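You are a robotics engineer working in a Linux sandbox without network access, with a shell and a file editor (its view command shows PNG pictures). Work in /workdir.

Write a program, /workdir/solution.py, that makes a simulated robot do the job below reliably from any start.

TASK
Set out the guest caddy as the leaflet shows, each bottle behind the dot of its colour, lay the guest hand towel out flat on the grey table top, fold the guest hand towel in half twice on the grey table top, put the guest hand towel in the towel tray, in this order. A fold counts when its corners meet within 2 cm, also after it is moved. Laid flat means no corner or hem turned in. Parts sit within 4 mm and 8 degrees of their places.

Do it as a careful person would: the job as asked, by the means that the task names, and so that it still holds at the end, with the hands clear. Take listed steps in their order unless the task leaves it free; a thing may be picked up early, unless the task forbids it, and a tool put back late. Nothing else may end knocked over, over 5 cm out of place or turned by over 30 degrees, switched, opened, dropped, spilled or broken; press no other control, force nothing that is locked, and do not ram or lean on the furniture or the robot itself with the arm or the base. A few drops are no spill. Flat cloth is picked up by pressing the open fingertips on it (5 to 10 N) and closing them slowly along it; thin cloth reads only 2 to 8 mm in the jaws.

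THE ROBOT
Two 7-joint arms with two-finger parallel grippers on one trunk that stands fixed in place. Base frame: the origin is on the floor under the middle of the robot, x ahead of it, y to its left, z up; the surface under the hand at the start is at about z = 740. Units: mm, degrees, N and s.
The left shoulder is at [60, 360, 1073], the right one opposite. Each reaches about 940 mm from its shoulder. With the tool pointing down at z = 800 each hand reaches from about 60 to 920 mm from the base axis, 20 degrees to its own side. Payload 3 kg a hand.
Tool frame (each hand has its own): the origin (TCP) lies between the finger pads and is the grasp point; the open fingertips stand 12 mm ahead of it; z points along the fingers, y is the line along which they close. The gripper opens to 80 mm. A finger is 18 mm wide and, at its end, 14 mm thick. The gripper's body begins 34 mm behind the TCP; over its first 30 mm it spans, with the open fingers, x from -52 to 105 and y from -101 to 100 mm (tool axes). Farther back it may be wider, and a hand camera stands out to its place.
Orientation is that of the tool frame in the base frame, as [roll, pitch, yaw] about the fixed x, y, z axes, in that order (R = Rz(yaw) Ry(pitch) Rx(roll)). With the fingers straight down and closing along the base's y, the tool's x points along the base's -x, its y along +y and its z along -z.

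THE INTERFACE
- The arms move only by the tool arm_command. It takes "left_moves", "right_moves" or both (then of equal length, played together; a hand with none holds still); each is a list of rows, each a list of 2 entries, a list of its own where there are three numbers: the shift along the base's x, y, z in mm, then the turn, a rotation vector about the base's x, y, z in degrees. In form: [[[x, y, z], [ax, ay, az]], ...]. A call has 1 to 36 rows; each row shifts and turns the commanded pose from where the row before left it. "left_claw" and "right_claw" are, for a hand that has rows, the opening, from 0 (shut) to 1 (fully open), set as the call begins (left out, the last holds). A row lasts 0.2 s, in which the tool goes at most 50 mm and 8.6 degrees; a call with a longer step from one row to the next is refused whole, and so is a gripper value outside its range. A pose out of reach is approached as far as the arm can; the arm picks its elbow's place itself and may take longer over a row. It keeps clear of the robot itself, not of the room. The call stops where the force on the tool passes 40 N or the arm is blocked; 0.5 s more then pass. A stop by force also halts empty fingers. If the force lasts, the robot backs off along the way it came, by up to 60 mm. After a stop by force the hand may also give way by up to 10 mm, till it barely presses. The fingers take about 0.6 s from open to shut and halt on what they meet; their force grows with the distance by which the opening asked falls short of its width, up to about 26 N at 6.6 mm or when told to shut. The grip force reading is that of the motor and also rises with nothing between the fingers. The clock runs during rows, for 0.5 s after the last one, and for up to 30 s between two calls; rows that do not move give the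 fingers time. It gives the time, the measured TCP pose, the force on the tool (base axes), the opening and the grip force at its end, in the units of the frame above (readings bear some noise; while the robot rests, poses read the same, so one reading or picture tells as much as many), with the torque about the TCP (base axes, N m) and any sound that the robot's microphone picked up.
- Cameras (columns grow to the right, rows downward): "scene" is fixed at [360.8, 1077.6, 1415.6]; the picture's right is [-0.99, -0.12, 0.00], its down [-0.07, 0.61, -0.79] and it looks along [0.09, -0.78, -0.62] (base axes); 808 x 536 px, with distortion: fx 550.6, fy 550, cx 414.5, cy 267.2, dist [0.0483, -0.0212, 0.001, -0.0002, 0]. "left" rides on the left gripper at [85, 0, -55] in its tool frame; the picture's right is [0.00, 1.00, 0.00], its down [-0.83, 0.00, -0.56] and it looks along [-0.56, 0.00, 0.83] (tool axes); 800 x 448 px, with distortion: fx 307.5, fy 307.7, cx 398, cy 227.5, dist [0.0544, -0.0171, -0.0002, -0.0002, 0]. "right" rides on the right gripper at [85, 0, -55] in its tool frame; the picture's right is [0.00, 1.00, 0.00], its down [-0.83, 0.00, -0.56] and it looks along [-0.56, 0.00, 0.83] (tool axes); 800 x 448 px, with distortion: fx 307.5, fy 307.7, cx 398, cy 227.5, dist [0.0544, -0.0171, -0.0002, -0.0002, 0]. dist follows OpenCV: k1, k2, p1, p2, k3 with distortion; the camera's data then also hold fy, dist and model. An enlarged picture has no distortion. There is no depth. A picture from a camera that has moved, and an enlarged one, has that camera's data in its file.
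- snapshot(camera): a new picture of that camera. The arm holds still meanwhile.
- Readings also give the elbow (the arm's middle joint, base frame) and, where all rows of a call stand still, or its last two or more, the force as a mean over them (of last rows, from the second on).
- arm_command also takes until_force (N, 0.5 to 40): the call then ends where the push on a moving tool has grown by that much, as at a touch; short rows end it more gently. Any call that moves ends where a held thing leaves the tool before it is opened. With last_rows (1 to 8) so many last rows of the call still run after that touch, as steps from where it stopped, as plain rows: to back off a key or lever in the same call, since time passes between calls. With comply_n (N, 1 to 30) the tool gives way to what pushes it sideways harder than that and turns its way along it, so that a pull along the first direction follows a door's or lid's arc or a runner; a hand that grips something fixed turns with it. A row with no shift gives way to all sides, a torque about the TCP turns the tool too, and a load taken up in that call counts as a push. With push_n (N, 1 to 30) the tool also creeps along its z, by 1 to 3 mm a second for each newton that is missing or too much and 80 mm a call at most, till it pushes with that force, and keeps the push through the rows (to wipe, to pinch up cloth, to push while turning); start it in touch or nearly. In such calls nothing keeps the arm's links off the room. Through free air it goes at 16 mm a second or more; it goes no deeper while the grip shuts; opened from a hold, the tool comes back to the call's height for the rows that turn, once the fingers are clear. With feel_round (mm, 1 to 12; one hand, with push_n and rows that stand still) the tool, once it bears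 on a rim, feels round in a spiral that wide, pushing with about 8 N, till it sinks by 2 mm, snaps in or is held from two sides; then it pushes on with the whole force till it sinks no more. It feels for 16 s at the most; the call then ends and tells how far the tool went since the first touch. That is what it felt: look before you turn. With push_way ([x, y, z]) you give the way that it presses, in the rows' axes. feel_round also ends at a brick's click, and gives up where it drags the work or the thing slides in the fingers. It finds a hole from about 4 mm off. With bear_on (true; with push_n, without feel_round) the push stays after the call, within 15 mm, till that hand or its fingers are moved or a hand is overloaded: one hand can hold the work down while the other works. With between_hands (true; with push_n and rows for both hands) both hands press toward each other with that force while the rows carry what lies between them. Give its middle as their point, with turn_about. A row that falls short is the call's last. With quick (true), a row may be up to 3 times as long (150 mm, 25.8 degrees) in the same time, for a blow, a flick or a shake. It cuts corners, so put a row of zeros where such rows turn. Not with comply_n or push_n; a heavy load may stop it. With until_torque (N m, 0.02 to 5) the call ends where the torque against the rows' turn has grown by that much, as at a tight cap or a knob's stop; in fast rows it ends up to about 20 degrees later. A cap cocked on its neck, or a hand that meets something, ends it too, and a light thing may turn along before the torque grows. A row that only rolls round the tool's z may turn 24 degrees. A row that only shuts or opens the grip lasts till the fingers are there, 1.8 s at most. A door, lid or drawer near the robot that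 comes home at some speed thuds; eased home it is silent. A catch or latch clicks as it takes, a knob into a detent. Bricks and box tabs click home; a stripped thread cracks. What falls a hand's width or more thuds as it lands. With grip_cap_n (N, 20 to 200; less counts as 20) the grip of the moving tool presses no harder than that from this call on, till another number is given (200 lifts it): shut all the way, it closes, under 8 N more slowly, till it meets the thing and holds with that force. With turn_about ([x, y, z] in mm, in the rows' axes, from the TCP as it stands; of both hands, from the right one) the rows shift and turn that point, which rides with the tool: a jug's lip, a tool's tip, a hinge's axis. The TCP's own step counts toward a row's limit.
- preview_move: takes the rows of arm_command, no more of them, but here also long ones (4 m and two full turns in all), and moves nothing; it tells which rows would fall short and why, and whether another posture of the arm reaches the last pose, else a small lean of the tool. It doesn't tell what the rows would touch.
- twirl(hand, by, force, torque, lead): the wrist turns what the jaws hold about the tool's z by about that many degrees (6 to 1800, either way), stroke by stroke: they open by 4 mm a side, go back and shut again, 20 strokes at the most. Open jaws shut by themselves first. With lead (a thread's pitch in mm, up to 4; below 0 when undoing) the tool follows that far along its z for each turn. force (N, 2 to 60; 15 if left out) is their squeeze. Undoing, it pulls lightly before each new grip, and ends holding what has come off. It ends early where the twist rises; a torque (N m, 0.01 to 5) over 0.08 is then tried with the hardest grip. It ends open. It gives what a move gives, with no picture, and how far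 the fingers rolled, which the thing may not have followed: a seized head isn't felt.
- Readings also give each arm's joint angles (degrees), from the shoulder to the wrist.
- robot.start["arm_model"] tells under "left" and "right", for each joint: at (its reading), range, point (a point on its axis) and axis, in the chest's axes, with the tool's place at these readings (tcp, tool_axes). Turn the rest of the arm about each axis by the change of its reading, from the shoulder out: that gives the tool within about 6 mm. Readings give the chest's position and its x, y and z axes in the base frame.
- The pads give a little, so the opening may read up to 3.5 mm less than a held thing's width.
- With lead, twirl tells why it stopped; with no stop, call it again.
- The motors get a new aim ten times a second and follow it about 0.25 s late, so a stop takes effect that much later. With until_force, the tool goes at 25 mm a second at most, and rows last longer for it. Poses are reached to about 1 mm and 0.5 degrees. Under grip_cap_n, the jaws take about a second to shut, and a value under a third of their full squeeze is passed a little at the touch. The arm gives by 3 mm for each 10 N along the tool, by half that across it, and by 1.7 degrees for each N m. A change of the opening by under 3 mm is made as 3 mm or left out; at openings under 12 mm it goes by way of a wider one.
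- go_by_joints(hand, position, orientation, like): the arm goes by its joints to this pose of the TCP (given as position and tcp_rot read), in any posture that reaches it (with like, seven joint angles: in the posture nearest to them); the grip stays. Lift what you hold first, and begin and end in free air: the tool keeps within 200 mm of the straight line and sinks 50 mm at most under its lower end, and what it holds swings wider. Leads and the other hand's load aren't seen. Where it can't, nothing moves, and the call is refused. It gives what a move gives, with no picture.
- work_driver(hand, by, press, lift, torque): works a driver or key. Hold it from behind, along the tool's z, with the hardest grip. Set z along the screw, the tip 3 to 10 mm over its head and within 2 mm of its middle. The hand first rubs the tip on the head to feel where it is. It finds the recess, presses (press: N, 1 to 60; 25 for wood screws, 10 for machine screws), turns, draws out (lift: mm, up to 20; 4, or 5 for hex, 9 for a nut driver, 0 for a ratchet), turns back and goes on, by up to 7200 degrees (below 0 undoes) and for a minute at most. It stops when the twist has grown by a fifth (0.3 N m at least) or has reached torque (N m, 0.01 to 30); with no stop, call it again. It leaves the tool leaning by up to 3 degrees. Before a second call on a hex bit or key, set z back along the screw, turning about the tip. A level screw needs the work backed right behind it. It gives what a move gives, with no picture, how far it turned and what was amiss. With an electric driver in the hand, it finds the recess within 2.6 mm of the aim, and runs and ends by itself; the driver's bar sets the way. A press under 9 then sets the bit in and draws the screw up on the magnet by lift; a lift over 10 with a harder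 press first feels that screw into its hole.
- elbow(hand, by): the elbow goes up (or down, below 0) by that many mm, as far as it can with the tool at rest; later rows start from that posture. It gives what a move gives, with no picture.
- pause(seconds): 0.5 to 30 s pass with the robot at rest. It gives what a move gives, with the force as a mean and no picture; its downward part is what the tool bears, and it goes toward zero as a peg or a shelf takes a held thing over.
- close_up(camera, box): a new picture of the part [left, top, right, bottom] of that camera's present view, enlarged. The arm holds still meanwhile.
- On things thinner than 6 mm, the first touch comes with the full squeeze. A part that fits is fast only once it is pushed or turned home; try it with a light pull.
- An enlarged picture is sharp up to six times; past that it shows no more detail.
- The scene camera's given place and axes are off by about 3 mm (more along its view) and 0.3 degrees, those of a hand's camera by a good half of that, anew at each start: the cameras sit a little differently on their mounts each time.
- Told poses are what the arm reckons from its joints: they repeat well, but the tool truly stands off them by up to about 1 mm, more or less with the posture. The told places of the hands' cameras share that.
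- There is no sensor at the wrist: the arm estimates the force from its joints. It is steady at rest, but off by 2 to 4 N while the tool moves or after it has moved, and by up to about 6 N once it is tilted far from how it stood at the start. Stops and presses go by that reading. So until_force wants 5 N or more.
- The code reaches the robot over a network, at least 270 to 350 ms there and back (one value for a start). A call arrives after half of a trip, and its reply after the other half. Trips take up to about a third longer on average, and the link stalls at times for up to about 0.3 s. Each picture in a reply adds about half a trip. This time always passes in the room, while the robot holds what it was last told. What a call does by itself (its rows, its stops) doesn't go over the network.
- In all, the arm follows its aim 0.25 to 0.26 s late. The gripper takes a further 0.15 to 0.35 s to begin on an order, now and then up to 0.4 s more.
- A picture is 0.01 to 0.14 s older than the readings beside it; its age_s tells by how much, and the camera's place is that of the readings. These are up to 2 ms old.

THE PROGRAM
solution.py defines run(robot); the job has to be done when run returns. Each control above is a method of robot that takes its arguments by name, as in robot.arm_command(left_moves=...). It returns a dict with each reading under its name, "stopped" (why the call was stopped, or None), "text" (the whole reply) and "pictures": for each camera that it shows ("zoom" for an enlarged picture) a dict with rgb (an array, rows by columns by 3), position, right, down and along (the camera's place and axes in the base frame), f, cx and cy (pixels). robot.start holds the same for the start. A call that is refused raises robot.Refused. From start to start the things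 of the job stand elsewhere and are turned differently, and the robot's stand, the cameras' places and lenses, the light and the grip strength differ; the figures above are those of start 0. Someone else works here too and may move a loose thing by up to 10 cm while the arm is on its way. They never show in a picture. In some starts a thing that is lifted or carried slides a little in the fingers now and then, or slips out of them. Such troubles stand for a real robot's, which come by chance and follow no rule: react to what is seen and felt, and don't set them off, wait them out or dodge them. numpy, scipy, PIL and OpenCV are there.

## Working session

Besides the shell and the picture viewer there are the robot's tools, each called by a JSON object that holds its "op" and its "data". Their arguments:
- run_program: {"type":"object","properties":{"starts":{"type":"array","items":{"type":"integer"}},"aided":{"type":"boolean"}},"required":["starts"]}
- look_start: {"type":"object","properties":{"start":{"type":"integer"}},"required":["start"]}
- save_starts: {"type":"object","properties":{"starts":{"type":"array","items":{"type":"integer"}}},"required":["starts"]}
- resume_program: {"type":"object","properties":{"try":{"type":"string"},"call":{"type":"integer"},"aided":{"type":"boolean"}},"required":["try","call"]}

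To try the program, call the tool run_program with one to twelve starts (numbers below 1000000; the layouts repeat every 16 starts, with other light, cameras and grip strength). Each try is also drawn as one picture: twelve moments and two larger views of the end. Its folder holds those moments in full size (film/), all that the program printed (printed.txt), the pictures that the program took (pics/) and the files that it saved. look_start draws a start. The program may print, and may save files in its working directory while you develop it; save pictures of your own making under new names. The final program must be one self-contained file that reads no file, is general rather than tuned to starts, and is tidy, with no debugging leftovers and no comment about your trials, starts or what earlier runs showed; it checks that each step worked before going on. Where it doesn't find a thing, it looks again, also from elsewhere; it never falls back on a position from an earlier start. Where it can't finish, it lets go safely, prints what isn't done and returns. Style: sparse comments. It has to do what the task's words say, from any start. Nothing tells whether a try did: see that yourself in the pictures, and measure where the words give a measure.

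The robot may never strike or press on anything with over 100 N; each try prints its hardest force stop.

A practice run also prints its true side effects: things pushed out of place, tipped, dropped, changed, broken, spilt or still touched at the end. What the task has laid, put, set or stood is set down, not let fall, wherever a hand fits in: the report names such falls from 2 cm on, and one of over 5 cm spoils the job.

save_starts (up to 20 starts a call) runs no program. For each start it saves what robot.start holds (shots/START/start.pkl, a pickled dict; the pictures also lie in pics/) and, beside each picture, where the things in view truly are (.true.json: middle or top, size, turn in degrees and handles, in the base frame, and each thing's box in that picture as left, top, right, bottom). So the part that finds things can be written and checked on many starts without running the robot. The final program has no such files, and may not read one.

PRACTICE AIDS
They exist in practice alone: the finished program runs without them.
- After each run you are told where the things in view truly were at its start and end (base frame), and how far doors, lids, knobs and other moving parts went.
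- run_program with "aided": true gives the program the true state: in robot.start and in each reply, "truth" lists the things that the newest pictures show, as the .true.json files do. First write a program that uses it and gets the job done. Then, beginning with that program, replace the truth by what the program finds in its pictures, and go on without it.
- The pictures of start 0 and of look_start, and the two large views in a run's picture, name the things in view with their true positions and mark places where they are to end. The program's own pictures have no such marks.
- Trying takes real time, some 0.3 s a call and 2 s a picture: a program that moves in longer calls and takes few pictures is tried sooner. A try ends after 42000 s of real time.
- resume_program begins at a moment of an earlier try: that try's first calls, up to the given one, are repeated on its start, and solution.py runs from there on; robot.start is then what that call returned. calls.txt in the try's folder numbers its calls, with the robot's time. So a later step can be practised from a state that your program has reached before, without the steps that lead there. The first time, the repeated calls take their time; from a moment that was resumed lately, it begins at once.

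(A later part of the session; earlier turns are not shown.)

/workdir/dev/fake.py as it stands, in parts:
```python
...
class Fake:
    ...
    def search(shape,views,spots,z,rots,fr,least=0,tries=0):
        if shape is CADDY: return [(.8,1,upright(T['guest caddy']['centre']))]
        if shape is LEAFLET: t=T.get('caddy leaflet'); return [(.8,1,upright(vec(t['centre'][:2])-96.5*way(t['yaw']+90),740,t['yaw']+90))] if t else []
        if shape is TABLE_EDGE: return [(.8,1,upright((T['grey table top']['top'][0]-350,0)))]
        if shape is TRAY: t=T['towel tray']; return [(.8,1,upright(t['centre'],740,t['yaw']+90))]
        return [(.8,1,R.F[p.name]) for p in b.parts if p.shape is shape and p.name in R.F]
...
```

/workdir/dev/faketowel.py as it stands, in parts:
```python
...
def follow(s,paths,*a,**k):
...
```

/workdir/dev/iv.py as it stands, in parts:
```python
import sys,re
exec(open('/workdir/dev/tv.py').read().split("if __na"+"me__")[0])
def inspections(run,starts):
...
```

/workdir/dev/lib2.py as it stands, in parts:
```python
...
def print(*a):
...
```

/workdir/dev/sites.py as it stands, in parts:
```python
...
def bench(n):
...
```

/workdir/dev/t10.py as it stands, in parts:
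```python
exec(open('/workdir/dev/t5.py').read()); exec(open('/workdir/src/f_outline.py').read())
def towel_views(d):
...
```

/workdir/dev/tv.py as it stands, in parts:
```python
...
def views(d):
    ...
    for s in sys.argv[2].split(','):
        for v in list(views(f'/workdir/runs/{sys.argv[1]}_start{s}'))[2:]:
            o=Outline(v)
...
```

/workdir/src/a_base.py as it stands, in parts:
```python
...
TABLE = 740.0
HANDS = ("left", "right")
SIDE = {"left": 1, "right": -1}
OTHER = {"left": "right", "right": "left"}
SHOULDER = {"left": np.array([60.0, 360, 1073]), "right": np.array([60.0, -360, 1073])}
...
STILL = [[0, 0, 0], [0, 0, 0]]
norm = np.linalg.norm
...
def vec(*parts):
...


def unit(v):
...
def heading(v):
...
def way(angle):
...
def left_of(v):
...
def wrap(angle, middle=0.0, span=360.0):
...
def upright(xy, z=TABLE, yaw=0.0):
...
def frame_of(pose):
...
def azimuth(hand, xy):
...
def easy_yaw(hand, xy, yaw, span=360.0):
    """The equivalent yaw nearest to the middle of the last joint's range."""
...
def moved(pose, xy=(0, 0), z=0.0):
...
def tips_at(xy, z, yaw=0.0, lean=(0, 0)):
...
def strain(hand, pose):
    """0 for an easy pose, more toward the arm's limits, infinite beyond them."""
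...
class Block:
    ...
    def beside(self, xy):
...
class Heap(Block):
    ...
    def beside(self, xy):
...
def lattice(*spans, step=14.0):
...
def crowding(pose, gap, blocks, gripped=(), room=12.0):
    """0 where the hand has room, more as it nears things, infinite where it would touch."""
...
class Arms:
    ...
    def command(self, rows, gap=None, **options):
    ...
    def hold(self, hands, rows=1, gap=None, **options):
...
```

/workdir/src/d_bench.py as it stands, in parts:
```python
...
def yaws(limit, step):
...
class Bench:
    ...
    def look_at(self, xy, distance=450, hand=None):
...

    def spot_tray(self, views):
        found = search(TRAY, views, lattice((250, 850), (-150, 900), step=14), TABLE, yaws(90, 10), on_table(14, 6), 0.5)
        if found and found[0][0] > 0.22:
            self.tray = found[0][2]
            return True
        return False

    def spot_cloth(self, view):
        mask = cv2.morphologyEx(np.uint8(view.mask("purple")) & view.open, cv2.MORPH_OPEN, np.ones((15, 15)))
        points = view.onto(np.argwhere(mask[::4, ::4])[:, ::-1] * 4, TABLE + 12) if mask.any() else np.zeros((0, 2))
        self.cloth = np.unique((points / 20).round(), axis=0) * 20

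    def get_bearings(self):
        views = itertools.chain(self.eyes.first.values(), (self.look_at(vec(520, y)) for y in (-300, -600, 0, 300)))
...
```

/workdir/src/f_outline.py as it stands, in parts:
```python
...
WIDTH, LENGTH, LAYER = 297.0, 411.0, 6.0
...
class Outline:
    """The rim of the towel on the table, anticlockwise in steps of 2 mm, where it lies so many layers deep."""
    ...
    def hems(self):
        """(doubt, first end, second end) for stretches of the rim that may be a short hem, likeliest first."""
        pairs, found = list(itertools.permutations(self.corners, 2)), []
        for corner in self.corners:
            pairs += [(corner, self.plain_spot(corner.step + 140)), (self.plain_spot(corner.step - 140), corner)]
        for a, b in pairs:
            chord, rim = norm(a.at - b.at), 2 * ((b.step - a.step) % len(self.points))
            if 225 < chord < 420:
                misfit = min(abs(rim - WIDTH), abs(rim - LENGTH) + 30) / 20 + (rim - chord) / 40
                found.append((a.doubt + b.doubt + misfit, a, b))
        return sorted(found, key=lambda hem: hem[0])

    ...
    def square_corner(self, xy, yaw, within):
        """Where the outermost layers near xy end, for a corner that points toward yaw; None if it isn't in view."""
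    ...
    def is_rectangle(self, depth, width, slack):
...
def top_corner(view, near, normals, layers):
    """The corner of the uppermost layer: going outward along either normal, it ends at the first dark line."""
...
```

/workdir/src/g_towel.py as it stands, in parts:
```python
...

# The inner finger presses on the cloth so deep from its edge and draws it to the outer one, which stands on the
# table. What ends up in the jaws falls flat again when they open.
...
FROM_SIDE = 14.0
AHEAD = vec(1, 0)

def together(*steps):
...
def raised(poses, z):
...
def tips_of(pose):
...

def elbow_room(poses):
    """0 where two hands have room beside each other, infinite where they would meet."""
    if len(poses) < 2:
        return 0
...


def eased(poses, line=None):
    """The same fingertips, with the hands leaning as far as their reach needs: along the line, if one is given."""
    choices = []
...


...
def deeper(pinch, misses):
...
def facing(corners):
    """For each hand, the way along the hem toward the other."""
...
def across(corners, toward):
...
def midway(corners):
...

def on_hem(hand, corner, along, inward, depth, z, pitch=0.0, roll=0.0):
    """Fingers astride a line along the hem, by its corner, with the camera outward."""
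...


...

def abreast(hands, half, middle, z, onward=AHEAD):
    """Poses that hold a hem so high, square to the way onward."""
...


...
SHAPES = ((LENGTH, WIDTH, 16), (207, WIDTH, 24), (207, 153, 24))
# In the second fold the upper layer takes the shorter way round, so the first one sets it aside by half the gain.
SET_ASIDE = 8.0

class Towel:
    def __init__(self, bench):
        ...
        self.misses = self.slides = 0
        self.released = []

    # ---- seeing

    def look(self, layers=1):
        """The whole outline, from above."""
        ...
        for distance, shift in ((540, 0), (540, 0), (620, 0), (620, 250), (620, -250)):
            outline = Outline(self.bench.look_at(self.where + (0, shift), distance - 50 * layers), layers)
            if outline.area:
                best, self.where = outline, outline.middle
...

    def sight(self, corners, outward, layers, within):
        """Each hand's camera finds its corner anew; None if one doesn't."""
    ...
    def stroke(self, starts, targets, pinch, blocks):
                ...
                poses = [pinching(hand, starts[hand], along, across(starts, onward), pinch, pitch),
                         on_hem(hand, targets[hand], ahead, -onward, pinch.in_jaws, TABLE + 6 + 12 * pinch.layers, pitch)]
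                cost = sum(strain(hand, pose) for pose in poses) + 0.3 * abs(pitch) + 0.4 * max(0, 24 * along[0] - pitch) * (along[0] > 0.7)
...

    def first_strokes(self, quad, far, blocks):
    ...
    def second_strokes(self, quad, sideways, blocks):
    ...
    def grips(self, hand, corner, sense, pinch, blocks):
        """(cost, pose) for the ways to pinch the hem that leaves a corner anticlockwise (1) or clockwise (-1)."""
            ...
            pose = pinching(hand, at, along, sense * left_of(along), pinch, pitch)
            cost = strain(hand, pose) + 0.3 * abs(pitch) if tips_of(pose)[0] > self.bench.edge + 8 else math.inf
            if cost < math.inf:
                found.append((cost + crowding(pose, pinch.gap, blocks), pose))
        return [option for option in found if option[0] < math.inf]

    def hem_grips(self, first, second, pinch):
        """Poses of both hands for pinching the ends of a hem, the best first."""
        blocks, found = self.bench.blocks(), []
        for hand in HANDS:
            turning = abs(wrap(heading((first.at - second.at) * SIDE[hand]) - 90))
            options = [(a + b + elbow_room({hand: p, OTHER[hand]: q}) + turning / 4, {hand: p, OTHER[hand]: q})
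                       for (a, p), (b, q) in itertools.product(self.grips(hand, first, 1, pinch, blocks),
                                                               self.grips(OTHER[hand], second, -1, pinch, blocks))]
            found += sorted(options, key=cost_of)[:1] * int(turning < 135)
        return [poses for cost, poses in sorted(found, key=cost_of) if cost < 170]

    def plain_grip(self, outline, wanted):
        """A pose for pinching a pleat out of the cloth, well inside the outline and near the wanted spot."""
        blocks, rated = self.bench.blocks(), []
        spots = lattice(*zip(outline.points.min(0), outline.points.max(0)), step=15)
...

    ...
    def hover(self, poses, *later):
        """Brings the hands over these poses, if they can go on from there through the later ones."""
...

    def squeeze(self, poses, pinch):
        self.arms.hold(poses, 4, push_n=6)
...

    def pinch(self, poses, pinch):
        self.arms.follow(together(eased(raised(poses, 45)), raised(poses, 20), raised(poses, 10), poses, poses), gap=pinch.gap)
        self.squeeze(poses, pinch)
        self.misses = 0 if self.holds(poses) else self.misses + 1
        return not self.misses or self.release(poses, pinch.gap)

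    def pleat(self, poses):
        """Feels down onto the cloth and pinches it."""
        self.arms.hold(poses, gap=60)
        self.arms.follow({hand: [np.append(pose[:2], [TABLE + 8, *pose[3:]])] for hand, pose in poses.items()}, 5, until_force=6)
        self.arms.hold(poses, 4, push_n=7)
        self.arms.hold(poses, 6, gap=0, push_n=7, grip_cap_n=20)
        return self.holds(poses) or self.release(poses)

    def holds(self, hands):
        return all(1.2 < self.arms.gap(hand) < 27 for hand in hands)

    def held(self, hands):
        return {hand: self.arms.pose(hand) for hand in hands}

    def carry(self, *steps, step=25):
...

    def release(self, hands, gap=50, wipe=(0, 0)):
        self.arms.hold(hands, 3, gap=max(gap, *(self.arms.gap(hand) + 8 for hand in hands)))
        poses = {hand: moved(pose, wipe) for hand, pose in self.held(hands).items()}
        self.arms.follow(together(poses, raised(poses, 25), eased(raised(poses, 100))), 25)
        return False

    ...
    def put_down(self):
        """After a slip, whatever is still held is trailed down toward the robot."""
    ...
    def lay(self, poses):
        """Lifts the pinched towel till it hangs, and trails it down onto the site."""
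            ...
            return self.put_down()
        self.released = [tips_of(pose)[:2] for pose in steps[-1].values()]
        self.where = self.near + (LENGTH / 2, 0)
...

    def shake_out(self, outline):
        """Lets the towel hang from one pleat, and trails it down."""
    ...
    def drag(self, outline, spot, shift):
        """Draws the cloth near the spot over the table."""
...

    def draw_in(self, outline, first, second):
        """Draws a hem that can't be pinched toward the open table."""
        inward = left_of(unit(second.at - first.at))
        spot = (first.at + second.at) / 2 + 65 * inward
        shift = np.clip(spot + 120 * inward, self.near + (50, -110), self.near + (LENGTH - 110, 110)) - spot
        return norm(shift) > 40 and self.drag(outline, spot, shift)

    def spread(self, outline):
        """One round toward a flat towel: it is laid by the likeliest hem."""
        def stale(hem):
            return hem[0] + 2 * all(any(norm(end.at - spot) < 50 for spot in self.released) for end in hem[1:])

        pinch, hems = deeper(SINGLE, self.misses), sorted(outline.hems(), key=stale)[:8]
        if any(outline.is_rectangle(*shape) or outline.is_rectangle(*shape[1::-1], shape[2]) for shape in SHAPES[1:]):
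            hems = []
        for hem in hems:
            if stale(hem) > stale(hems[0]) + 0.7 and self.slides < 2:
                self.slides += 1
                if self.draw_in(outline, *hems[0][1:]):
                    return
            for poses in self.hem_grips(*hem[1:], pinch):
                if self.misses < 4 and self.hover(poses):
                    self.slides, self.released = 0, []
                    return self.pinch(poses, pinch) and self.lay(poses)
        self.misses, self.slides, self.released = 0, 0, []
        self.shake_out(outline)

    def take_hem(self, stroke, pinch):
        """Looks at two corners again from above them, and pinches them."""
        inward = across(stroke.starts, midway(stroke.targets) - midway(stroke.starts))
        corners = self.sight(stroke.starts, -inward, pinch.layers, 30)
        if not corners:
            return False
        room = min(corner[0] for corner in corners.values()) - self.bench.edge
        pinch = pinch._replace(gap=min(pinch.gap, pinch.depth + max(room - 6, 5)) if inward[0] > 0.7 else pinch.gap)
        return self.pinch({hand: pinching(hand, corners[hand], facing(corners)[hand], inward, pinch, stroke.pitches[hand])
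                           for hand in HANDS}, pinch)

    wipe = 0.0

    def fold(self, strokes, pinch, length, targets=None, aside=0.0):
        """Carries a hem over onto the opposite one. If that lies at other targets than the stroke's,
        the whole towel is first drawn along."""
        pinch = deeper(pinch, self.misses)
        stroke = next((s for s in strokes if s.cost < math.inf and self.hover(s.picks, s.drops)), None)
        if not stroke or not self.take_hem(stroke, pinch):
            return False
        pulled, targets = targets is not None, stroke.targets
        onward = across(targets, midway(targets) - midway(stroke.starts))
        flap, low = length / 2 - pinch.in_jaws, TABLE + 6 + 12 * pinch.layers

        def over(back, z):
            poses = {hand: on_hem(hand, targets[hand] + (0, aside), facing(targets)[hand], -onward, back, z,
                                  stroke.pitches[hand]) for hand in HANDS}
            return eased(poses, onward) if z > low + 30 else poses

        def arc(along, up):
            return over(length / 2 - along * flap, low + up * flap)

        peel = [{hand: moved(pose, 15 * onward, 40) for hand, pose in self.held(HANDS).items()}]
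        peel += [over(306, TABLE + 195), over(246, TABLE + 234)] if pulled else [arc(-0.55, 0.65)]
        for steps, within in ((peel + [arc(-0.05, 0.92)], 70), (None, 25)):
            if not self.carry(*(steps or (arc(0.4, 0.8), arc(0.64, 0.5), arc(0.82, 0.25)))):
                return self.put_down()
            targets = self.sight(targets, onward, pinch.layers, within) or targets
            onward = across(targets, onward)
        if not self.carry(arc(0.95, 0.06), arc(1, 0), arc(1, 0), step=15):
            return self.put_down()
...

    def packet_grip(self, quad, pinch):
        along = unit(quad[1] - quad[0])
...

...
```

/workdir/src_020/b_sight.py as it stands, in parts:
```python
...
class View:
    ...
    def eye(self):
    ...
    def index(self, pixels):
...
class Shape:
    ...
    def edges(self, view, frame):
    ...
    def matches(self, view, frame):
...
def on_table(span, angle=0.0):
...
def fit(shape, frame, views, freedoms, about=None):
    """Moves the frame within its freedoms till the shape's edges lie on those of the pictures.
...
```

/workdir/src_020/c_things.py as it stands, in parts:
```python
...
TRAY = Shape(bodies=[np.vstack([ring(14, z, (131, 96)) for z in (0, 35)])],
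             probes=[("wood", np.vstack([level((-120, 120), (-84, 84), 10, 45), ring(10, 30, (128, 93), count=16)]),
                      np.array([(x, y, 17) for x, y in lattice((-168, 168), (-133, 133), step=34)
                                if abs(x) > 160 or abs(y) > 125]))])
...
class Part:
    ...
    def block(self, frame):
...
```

```bash
cd /workdir && cp -r src src_022 && python - <<'E'
import re
p='src/g_towel.py'; s=open(p).read()
def rep(a,b,n=1):
    global s
    assert s.count(a)>=1,a
    s=s.replace(a,b) if n==0 else s.replace(a,b,n)
def between(a,b,new):
    global s
    i=s.index(a); j=s.index(b,i); s=s[:i]+new+s[j:]

between('# The inner finger presses','AHEAD = vec','''# The inner finger pins the cloth so deep from its edge. The outer one stands lower by the rise, on the table, and
# pushes the edge up against it. What ends up in the jaws falls flat again when they open.
Pinch = namedtuple("Pinch", "layers depth gap rise press from_side in_jaws")
SINGLE, DOUBLE, PACKET = Pinch(1, 34, 43, 3.6, 2.5, 14, 35), Pinch(2, 46, 55, 6.3, 4, 20, 46), Pinch(4, 52, 64, 14, 4, 0, 40)
''')
between('def elbow_room','def eased','''def wrist_gap(poses):
    wrists, tips = (np.subtract(*[carry(frame_of(pose), (0, 0, z)) for pose in poses.values()]) for z in (-207, 0))
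    return min(norm(wrists) - 30 * abs(tips[0]) / norm(tips), norm(tips) + 110)


def elbow_room(poses):
    """0 where two hands have room beside each other, infinite where they would meet."""
    gap = wrist_gap(poses) if len(poses) > 1 else math.inf
    return max(0, 256 - gap) if gap > 205 else math.inf


''')
between('def on_hem','def abreast','''def on_hem(hand, spot, along, inward, z, pitch=0.0, roll=0.0):
    """Fingers astride a line along the hem, with the camera outward."""
    return tips_at(spot, z, easy_yaw(hand, spot, heading(along)), pitch * along + roll * inward)


def pinching(hand, corner, along, inward, pinch, pitch):
    """The outer finger just clears the table."""
    spot = corner + pinch.from_side * along + (pinch.depth - pinch.gap / 2) * inward
    z = TABLE + 1 + 0.65 * pinch.rise + 0.157 * abs(pitch)
    return on_hem(hand, spot, along, inward, z, pitch, math.degrees(pinch.rise / (pinch.gap + 6)))


def inward_of(pose):
    closing = left_of(way(pose[3]))
    return closing * np.sign(closing @ pose[4:])


def respaced(corners, span):
    """Corners so far apart; of two that lie one behind the other, the far one stays."""
    along, excess = facing(corners), norm(np.subtract(*corners.values())) - span
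    return {hand: corner + along[hand] * excess * (1 + along[hand][0]) / 2 for hand, corner in corners.items()}


''')
rep('''on_hem(hand, targets[hand], ahead, -onward, pinch.in_jaws, TABLE + 6 + 12 * pinch.layers, pitch)]''',
    '''on_hem(hand, targets[hand] + pinch.from_side * ahead - pinch.in_jaws * onward, ahead, onward,
                                TABLE + 6 + 12 * pinch.layers, pitch)]''')
rep('SET_ASIDE = 8.0','SET_ASIDE = 10.0')
rep('        self.released = []\n\n    # ---- seeing','        self.hint = [], 0\n\n    # ---- seeing')
rep('''            outline = Outline(self.bench.look_at(self.where + (0, shift), distance - 50 * layers), layers)
''','''            view = self.bench.look_at(self.where + (0, shift), distance - 50 * layers)
            self.bench.spot_tray([view])
            outline = Outline(view, layers)
''')
between('            cost = strain(hand, pose) + 0.3 * abs(pitch) if tips_of','    def plain_grip','''            cost = strain(hand, pose) + 0.3 * abs(pitch) if tips_of(pose)[0] > self.bench.edge + 8 else math.inf
            if cost < math.inf and (crowded := crowding(pose, pinch.gap, blocks)) < 15:
                found.append((cost + crowded, pose))
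        return found

    def hem_grips(self, first, second, pinch):
        """Poses of both hands for pinching the ends of a hem, the best first, then some with more room between them."""
        blocks, found = self.bench.blocks(), []
        for hand in HANDS:
            turning = abs(wrap(heading((first.at - second.at) * SIDE[hand]) - 90))
            pairs = itertools.product(self.grips(hand, first, 1, pinch, blocks), self.grips(OTHER[hand], second, -1, pinch, blocks))
            options = [(a + b + elbow_room({hand: p, OTHER[hand]: q}) + turning / 4, {hand: p, OTHER[hand]: q})
                       for (a, p), (b, q) in pairs if turning < 135]
            while options:
                found.append(min(options, key=cost_of))
                options = [option for option in options if wrist_gap(option[1]) > wrist_gap(found[-1][1]) + 35]
        return [poses for cost, poses in sorted(found, key=cost_of)[:5] if cost < 170]

''')
between('    def squeeze(self','    def pleat(self','''    def pinch(self, poses, pinch):
        arms, inward = self.arms, {hand: inward_of(pose) for hand, pose in poses.items()}
        arms.follow(together(eased(raised(poses, 65)), *[raised(poses, 42)] * 3), gap=pinch.gap)
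        arms.follow(together(raised(poses, 12 + 5 * pinch.layers)), 8, until_force=8)
        if all(arms.pose(hand)[2] < poses[hand][2] + 19 + 5 * pinch.layers for hand in poses):
            arms.follow(together(*[raised(poses, -1 - pinch.press)] * 3), 7, grip_cap_n=20)
            self.squeeze(inward, pinch)
        self.misses = 0 if self.holds(poses) else self.misses + 1
        return not self.misses or self.release(poses, pinch.gap)

    def squeeze(self, inward, pinch):
        """Closes by steps, while the hands follow so that the inner fingers stay where they are."""
        gaps = (pinch.gap, 0.72 * pinch.gap, 0.46 * pinch.gap, 0)
        for wide, narrow in zip(gaps, gaps[1:]):
            shift = (wide - max(narrow, 3 * pinch.layers)) / 4
            self.arms.command({hand: [[[*(shift * way), 0], [0, 0, 0]]] * 2 + [STILL] for hand, way in inward.items()}, narrow)
        self.arms.command({hand: [[[0, 0, pinch.press + 3], [0, 0, 0]]] + [STILL] * 2 for hand in inward}, 0)

''')
rep('''        self.released = [tips_of(pose)[:2] for pose in steps[-1].values()]''','''        self.hint = [tips_of(pose)[:2] for pose in steps[-1].values()], 2''')
between('    def draw_in(self','    def take_hem','''    def draw_in(self, outline, first, second):
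        """Draws a hem that can't be pinched to where both hands have room at it."""
        blocks, ends, shifts = self.bench.blocks(), np.array([first.at, second.at]), lattice((-160, 160), (-160, 160), step=20)
        places, body = ends + shifts[:, None], outline.points[::10] + shifts[:, None] / 2
        room, clear = (np.min([block.beside(points) for block in blocks], (0, 2)) for points in (places, body))
        outside = places - places.clip((max(self.bench.edge + 50, 385), -270), (700, 270))
        shift = shifts[np.argmin(norm(shifts, axis=1) + 3 * norm(outside, axis=2).sum(1)
                                 + 4 * (70 - room).clip(0) + 4 * (10 - clear).clip(0))]
        self.hint = ends + shift, -2.5
        spot = ends.mean(0) + 65 * left_of(unit(second.at - first.at))
        return norm(shift) > 0 and self.drag(outline, spot, shift + 30 * unit(shift))

    def spread(self, outline):
        """One round toward a flat towel: it is laid by the likeliest hem."""
        (spots, weight), self.hint = self.hint, ([], 0)

        def doubt(hem):
            return hem[0] + weight * all(any(norm(end.at - spot) < 60 for spot in spots) for end in hem[1:])

        pinch, hems = deeper(SINGLE, self.misses), sorted(outline.hems(), key=doubt)[:8]
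        if any(outline.is_rectangle(*shape) or outline.is_rectangle(*shape[1::-1], shape[2]) for shape in SHAPES[1:]):
            hems = []
        for hem in hems:
            if doubt(hem) > doubt(hems[0]) + (0.7 if outline.area < 0.55 else 2.5) and self.slides < 2:
                self.slides += 1
                if self.draw_in(outline, *hems[0][1:]):
                    return
            for poses in self.hem_grips(*hem[1:], pinch):
                if self.misses < 4 and self.hover(poses):
                    self.slides, self.hint = 0, ([end.at for end in hem[1:]], -1 * (self.misses < 2))
                    return self.pinch(poses, pinch) and self.lay(poses)
        self.misses = self.slides = 0
        self.shake_out(outline)

''')
between('    def take_hem','    def packet_grip','''    def take_hem(self, stroke, pinch):
        """Looks at two corners again from above them, and pinches them; gives the distance between them."""
        inward = across(stroke.starts, midway(stroke.targets) - midway(stroke.starts))
        corners = self.sight(stroke.starts, -inward, pinch.layers, 30)
        if not corners:
            return None
        poses = {hand: pinching(hand, corners[hand], facing(corners)[hand], inward, pinch, stroke.pitches[hand]) for hand in HANDS}
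        if not self.pinch(poses, pinch):
            return None
        if min(map(self.arms.gap, HANDS)) < 1.5 * pinch.layers + 1.9:
            self.misses += 1
            return self.release(HANDS, pinch.gap)
        return norm(np.subtract(*corners.values()))

    def fold(self, strokes, pinch, length, aside):
        """Carries a hem over onto the opposite one. In the first fold the whole towel is drawn along to the far end of
        the site on the way."""
        pinch = deeper(pinch, self.misses)
        stroke = next((s for s in strokes if s.cost < math.inf and self.hover(s.picks, s.drops)), None)
        span = stroke and self.take_hem(stroke, pinch)
        if not span:
            return False
        targets = stroke.targets
        onward = across(targets, midway(targets) - midway(stroke.starts))
        flap, low = length / 2 - pinch.in_jaws, TABLE + 6 + 12 * pinch.layers

        def over(back, z):
            corners, along = respaced(targets, span - 2), facing(targets)
            poses = {hand: on_hem(hand, corners[hand] + aside + pinch.from_side * along[hand] - back * onward, along[hand],
                                  onward, z, stroke.pitches[hand]) for hand in HANDS}
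            return eased(poses, onward) if z > low + 30 else poses

        def arc(along, up):
            return over(length / 2 - along * flap, low + up * flap)

        peel = [{hand: moved(pose, 15 * onward, 40) for hand, pose in self.held(HANDS).items()}]
        peel += [over(306, TABLE + 195), over(246, TABLE + 234)] if pinch.layers == 1 else [arc(-0.55, 0.65)]
        for steps, within in ((peel + [arc(-0.05, 0.92)], 70), (None, 25)):
            if not self.carry(*(steps or (arc(0.4, 0.8), arc(0.64, 0.5), arc(0.82, 0.25)))):
                return self.put_down()
            targets = self.sight(targets, onward, pinch.layers, within) or targets
            onward = across(targets, onward)
        if not self.carry(arc(0.95, 0.06), arc(1, 0), arc(1, 0), step=15):
            return self.put_down()
        self.release(HANDS, pinch.gap + 6)
        self.where = midway(targets) - length / 4 * onward
        return self.align(targets, onward, stroke.pitches, 2 * pinch.layers, aside)

    def gauge(self, hand, target, normals, layers):
        """Along the two normals: how far the top layer's corner, and how far the outermost, lie beyond the lowest's."""
        view = self.eyes.look(hand)
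        top = top_corner(view, target, normals, layers)
        outer = Outline(view, layers).square_corner(target, heading(normals.sum(0)), 50)
        if top is None or outer is None:
            return None
        top, outer = normals @ (top - target) + (3, 0), normals @ (outer - target) + (1, -1)
        lowest = np.where(outer > top + 6, outer, np.minimum(outer, 0)) if layers == 2 else vec(-SET_ASIDE, min(outer[1], 0))
        return top - lowest, outer - lowest, target + top @ normals

    def align(self, targets, onward, pitches, layers, aside):
        """Looks whether the corners meet, and strokes the top layer into place where they don't."""
        along = facing(targets)
        hands = [hand for hand in HANDS if along[hand][0] < 0.7]
        movers = [hand for hand in HANDS if hand in hands or onward[1] * SIDE[hand] > 0]

        def at(hand, corner, back, z):
            return on_hem(hand, corner + 22 * along[hand] - back * onward, along[hand], onward, z, pitches[hand])

        for strokes_left in range(3, -1, -1):
            self.arms.follow(together(eased({hand: at(hand, targets[hand], -55, TABLE + 135) for hand in movers})), gap=80)
            worst, starts, shifts = 0, {}, {}
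            for hand in hands:
                normals = np.array([onward, -along[hand]])
                seen = self.gauge(hand, targets[hand], normals, layers)
                if seen is None:
                    return False
                worst = max(worst, norm(np.ptp([seen[0], seen[1], (0, 0)], axis=0)))
                shift = aside + (-2 if layers == 2 else 2) * onward - seen[0] @ normals
                if norm(shift) > 6:
                    starts[hand], shifts[hand] = at(hand, seen[2], 26, TABLE + LAYER * layers + 0.157 * abs(pitches[hand])), shift
            if not shifts or not strokes_left:
                return worst < 22
            self.smooth(starts, shifts, layers)

    def smooth(self, starts, shifts, layers):
        ends = {hand: moved(pose, shifts[hand]) for hand, pose in starts.items()}
        self.arms.follow(together(raised(starts, 70), raised(starts, 25)), gap=14)
        self.arms.follow(together(raised(starts, -layers), raised(starts, -layers), *[raised(ends, -layers)] * 3, raised(ends, 14)), 7)
        self.arms.follow(together(raised(ends, 80)))

    def first_fold(self, quad):
        return self.fold(self.first_strokes(quad, self.far, self.bench.blocks()), SINGLE, LENGTH, vec(0, SET_ASIDE * self.sideways))

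    def second_fold(self, quad):
        return self.fold(self.second_strokes(quad, self.sideways, self.bench.blocks()), DOUBLE, WIDTH, vec(0, 0))

''')
rep('''    def release(self, hands, gap=50, wipe=(0, 0)):''','''    def release(self, hands, gap=50):''')
rep('''        poses = {hand: moved(pose, wipe) for hand, pose in self.held(hands).items()}
        self.arms.follow(together(poses, raised(poses, 25), eased(raised(poses, 100))), 25)''','''        poses = self.held(hands)
        self.arms.follow(together(raised(poses, 25), eased(raised(poses, 100))), 25)''')
s=s[:s.index('    def packet_grip')]+'''    def packet_grip(self, first, second):
        """A pose for pinching the packet in the middle of the side that runs anticlockwise between these corners."""
        along, middle = unit(second - first), (first + second) / 2
        hand = min(HANDS, key=lambda hand: max(norm(spot - SHOULDER[hand][:2]) for spot in (middle, self.bench.tray[:2, 3] + (70, 0))))
        blocks, rated = self.bench.blocks(), []
        for sense, pitch in itertools.product((1, -1), range(-30, 31, 6)):
            pose = pinching(hand, middle, sense * along, left_of(along), PACKET, pitch)
            rated.append((strain(hand, pose) + 0.5 * abs(pitch) + crowding(pose, PACKET.gap, blocks)
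                          + 0.05 * abs(pose[3] - azimuth(hand, pose) + 45 * SIDE[hand]), {hand: pose}))
        return min(rated, key=cost_of)[1]

    def trail(self, start, length, middle, onward, floor, flipped):
        (hand, pose), = start.items()
        inward, hanging = inward_of(pose), length - PACKET.in_jaws
        yaw = easy_yaw(hand, middle, pose[3] + heading(onward) - heading(inward if flipped else -inward))

        def over(along, z):
            return eased({hand: tips_at(middle + along * onward, floor + z, yaw)}, onward)

        end = length / 2 - PACKET.in_jaws + 12
        lift = [eased({hand: moved(pose, back * hanging * inward, up * hanging + 35)}) for back, up in ((0.1, 0), (0.42, 0.5), (0.78, 0.9), (0.82, 1.2))]
        down = [over(end - 30 - back * hanging, 28 + up * hanging) for back, up in ((1, 1.25), (0.97, 0.88), (0.72, 0.65), (0.3, 0.3), (0.06, 0.08))]
        if not (self.carry(*lift, down[0]) and self.arms.hold([hand], 3) and self.carry(*down[1:], over(end, 28))):
            return self.put_down()
        self.release([hand], 56)
        self.where = middle
        return True
'''
open(p,'w').write(s)
p='src/f_outline.py'; s=open(p).read()
rep('if 225 < chord < 420','if 190 < chord < 420')
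open(p,'w').write(s)
p='src/d_bench.py'; s=open(p).read()
between('    def spot_tray','    def spot_cloth','''    def spot_tray(self, views):
        if self.tray is not None:
            frame, score = fit(TRAY, self.tray, views, on_table(7, 3))
            if score > 0.3 and sum(TRAY.matches(view, frame) for view in views) > 0.5:
                self.tray = frame
                return True
        found = search(TRAY, views, lattice((250, 850), (-150, 900), step=14), TABLE, yaws(90, 10), on_table(14, 6), 0.5)
        if found and found[0][0] > 0.22:
            self.tray = found[0][2]
            return True
        return False

''')
open(p,'w').write(s)
E
cat dev/t10.py | head -30; cat > dev/tr.py <<'E'
import sys,time
exec(open('/workdir/dev/tv.py').read().split("if __na"+"me__")[0])
np.set_printoptions(suppress=True,precision=1)
for s in sys.argv[2].split(','):
    for v in views(f'/workdir/runs/{sys.argv[1]}_start{s}'):
        t=v.T.get('towel tray')
        if t and v.eye[2]>1080:
            F=upright(t['centre'],TABLE,t['yaw']+90); seen=TRAY.edges(v,F)[3]
            f,sc=fit(TRAY,F@upright((3,-3),0,1),[v],on_table(7,3)); t0=time.time()
            fo=search(TRAY,[v],lattice((250,850),(-150,900),step=14),TABLE,yaws(90,10),on_table(14,6),0.5)
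            e=lambda f:vec(f[:2,3]-F[:2,3],wrap(heading(f[:,0])-heading(F[:,0]),0,180))
            print(v.name,f'seen {seen:.2f} fit',e(f),f'{sc:.2f} m{TRAY.matches(v,f):.2f} | search',(e(fo[0][2]),round(fo[0][0],2),round(fo[0][1],2)) if fo else None,f'{time.time()-t0:.1f}s')
E
python dev/tr.py 022 5,13,0,11 2>&1 | cut -c1-150
```

```text
exec(open('/workdir/dev/t5.py').read()); exec(open('/workdir/src/f_outline.py').read())
def towel_views(d):
    s=int(d.split('start')[1])
    if s not in SHOTS: return
    E=eyes_of(s); L=[l for l in open(d+'/log.txt') if re.match(r'(dragged|laid|fold1|fold2|nopinch|apex|apex2|down2|hang|in|end|lifted|back) ',l)]
    calls={}
    for l in open(d+'/calls.txt'):
        m=re.match(r'\s*(\d+)\D+?([\d.]+) ?s',l)
    for f in sorted(glob.glob(d+'/pics/*_left.png'))[1:]:
        if not L: break
        l=L.pop(0); tag=l.split()[0]
        p=loadpic(f); v=View(p,E.tint['left'],E.shift['left']); v.pic=p; v.tag=tag; v.name=d[-11:]+' '+tag
        m=re.search(r'\((\[\[.*\]\])',l); v.C=np.array(eval(m.group(1)),float) if m else None
        v.tool=v.camera@np.linalg.inv(np.linalg.inv(E.arms.frame('left'))@E.first['left'].camera)
        for fg in np.split(fingers(80),2): v.hide(carry(v.tool,fg))
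        yield v
def show(v,o,C=None,size=320):
    px=v.pixels(at_height(o.points,746)); c=(px.min(0)+px.max(0))/2; r=np.ptp(px,axis=0).max()/2+20; k=size/2/r; g=c-r
    im=cv2.warpAffine(v.pic['rgb'][:,:,::-1].copy(),np.array([[k,0,(.5-g[0])*k-.5],[0,k,(.5-g[1])*k-.5]]),(size,size),flags=cv2.INTER_CUBIC)
    P=lambda p:tuple(np.int32((v.pixels(p[None])[0]-g+.5)*k-.5).tolist())
    for c in o.corners:
        cv2.circle(im,P(vec(c.at,746)),4,(0,255,255),1); cv2.putText(im,f'{c.doubt:.1f}',P(vec(c.at+c.inward*25,746)),0,.45,(0,255,255),1)
    if C is not None:
        for i,c in enumerate(C): cv2.putText(im,str(i),P(c),0,.5,(0,0,255),2); cv2.circle(im,P(c),1,(0,0,255),-1)
    return label(im,v.name+f' {o.area:.2f}')
if __name__=='__main__':
    ims=[]
    for d in sorted(glob.glob('/workdir/runs/01[0-3]_*')):
        for v in towel_views(d):
            if v.tag in('dragged','laid'):
Traceback (most recent call last):
  File "/workdir/dev/tr.py", line 10, in <module>
    fo=search(TRAY,[v],lattice((250,850),(-150,900),step=14),TABLE,yaws(90,10),on_table(14,6),0.5)
                                                                   ^^^^
NameError: name 'yaws' is not defined
```

```bash
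cd /workdir; ls -la . src dev; wc -l src/*.py
```

```text
.:
total 152
drwxr-xr-x  12 agent agent   4096 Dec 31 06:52 .
drwxr-xr-x  22 root  root    4096 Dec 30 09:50 ..
drwxr-xr-x   2 agent agent   4096 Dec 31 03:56 __pycache__
drwxr-xr-x   2 agent agent   4096 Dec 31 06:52 dev
drwxr-xr-x   2 agent agent   4096 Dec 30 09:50 pics
drwxr-xr-x 160 agent agent   4096 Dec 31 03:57 runs
drwxr-xr-x  56 agent agent   4096 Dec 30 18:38 shots
-rw-r--r--   1 agent agent 102901 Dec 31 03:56 solution.py
drwxr-xr-x   2 agent agent   4096 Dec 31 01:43 src
drwxr-xr-x   2 agent agent   4096 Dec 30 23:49 src_017
drwxr-xr-x   2 agent agent   4096 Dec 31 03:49 src_020
drwxr-xr-x   2 agent agent   4096 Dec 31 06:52 src_022
drwxr-xr-x   3 agent agent   4096 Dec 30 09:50 start0

dev:
total 1532
drwxr-xr-x  2 agent agent   4096 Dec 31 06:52 .
drwxr-xr-x 12 agent agent   4096 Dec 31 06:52 ..
-rw-r--r--  1 agent agent 820886 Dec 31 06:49 a.png
-rw-r--r--  1 agent agent 484565 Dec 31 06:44 b.png
-rw-r--r--  1 agent agent   6917 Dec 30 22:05 c1.py
-rw-r--r--  1 agent agent   1098 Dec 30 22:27 c2.py
-rw-r--r--  1 agent agent   2753 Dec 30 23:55 c3.py
-rw-r--r--  1 agent agent   1075 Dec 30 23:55 c4.py
-rw-r--r--  1 agent agent    771 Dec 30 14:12 cam.py
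-rw-r--r--  1 agent agent    735 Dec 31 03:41 cv.py
-rw-r--r--  1 agent agent    843 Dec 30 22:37 data.py
-rw-r--r--  1 agent agent   1435 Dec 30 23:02 dbg.py
-rw-r--r--  1 agent agent    913 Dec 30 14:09 e1.py
-rw-r--r--  1 agent agent   1137 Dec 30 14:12 e2.py
-rw-r--r--  1 agent agent   2199 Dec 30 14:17 e3.py
-rw-r--r--  1 agent agent   3453 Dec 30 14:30 e4.py
-rw-r--r--  1 agent agent   3071 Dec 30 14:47 e5.py
-rw-r--r--  1 agent agent   5477 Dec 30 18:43 e6.py
-rw-r--r--  1 agent agent   2101 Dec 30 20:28 e7.py
-rw-r--r--  1 agent agent   3400 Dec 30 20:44 e8.py
-rw-r--r--  1 agent agent   3517 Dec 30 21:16 e9.py
-rw-r--r--  1 agent agent   4279 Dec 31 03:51 fake.py
-rw-r--r--  1 agent agent   2448 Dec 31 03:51 faketowel.py
-rw-r--r--  1 agent agent   1019 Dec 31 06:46 iv.py
-rw-r--r--  1 agent agent    785 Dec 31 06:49 iv2.py
-rw-r--r--  1 agent agent    578 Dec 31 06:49 iv3.py
-rw-r--r--  1 agent agent   1727 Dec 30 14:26 layouts.py
-rwxr-xr-x  1 agent agent    317 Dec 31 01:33 lg.sh
-rw-r--r--  1 agent agent   2384 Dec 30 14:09 lib0.py
-rw-r--r--  1 agent agent   4865 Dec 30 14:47 lib1.py
-rw-r--r--  1 agent agent   5565 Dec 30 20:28 lib2.py
-rwxr-xr-x  1 agent agent    379 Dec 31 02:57 lt.sh
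-rw-r--r--  1 agent agent    808 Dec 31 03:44 map.py
-rwxr-xr-x  1 agent agent    183 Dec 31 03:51 mk.sh
-rw-r--r--  1 agent agent    536 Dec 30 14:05 mont.py
-rw-r--r--  1 agent agent    445 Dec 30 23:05 o1.txt
-rw-r--r--  1 agent agent    577 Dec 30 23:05 o2.txt
-rw-r--r--  1 agent agent    855 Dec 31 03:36 p21.py
-rw-r--r--  1 agent agent   1347 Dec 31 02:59 r2.py
-rw-r--r--  1 agent agent   2898 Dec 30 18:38 sig.py
-rw-r--r--  1 agent agent   1356 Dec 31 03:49 sites.py
-rw-r--r--  1 agent agent   1304 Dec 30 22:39 t1.py
-rw-r--r--  1 agent agent   2031 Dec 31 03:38 t10.py
-rw-r--r--  1 agent agent   3488 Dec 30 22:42 t2.py
-rw-r--r--  1 agent agent   2356 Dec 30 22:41 t3.py
-rw-r--r--  1 agent agent   1516 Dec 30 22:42 t4.py
-rw-r--r--  1 agent agent   1062 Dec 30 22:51 t5.py
-rw-r--r--  1 agent agent   2485 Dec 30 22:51 t6.py
-rw-r--r--  1 agent agent   1151 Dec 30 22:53 t7.py
-rw-r--r--  1 agent agent   1151 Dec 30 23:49 t8.py
-rw-r--r--  1 agent agent    644 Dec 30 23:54 t9.py
-rw-r--r--  1 agent agent    981 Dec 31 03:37 top.py
-rw-r--r--  1 agent agent    835 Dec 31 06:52 tr.py
-rw-r--r--  1 agent agent   1717 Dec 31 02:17 tv.py
-rw-r--r--  1 agent agent   4958 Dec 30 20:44 tw.py
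-rw-r--r--  1 agent agent   1226 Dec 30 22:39 vz.py
-rw-r--r--  1 agent agent   2949 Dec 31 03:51 w0.py
-rw-r--r--  1 agent agent   2830 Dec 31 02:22 w1.py
-rw-r--r--  1 agent agent   2395 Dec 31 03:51 w2.py

src:
total 120
drwxr-xr-x  2 agent agent  4096 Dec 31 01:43 .
drwxr-xr-x 12 agent agent  4096 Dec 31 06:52 ..
-rw-r--r--  1 agent agent 10870 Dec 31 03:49 a_base.py
-rw-r--r--  1 agent agent 16430 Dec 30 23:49 b_sight.py
-rw-r--r--  1 agent agent  9816 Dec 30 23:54 c_things.py
-rw-r--r--  1 agent agent  5723 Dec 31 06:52 d_bench.py
-rw-r--r--  1 agent agent 20292 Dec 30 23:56 e_caddy.py
-rw-r--r--  1 agent agent  6922 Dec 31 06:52 f_outline.py
-rw-r--r--  1 agent agent 29377 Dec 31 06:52 g_towel.py
  305 src/a_base.py
  310 src/b_sight.py
  171 src/c_things.py
  118 src/d_bench.py
  385 src/e_caddy.py
  124 src/f_outline.py
  541 src/g_towel.py
 1954 total
```

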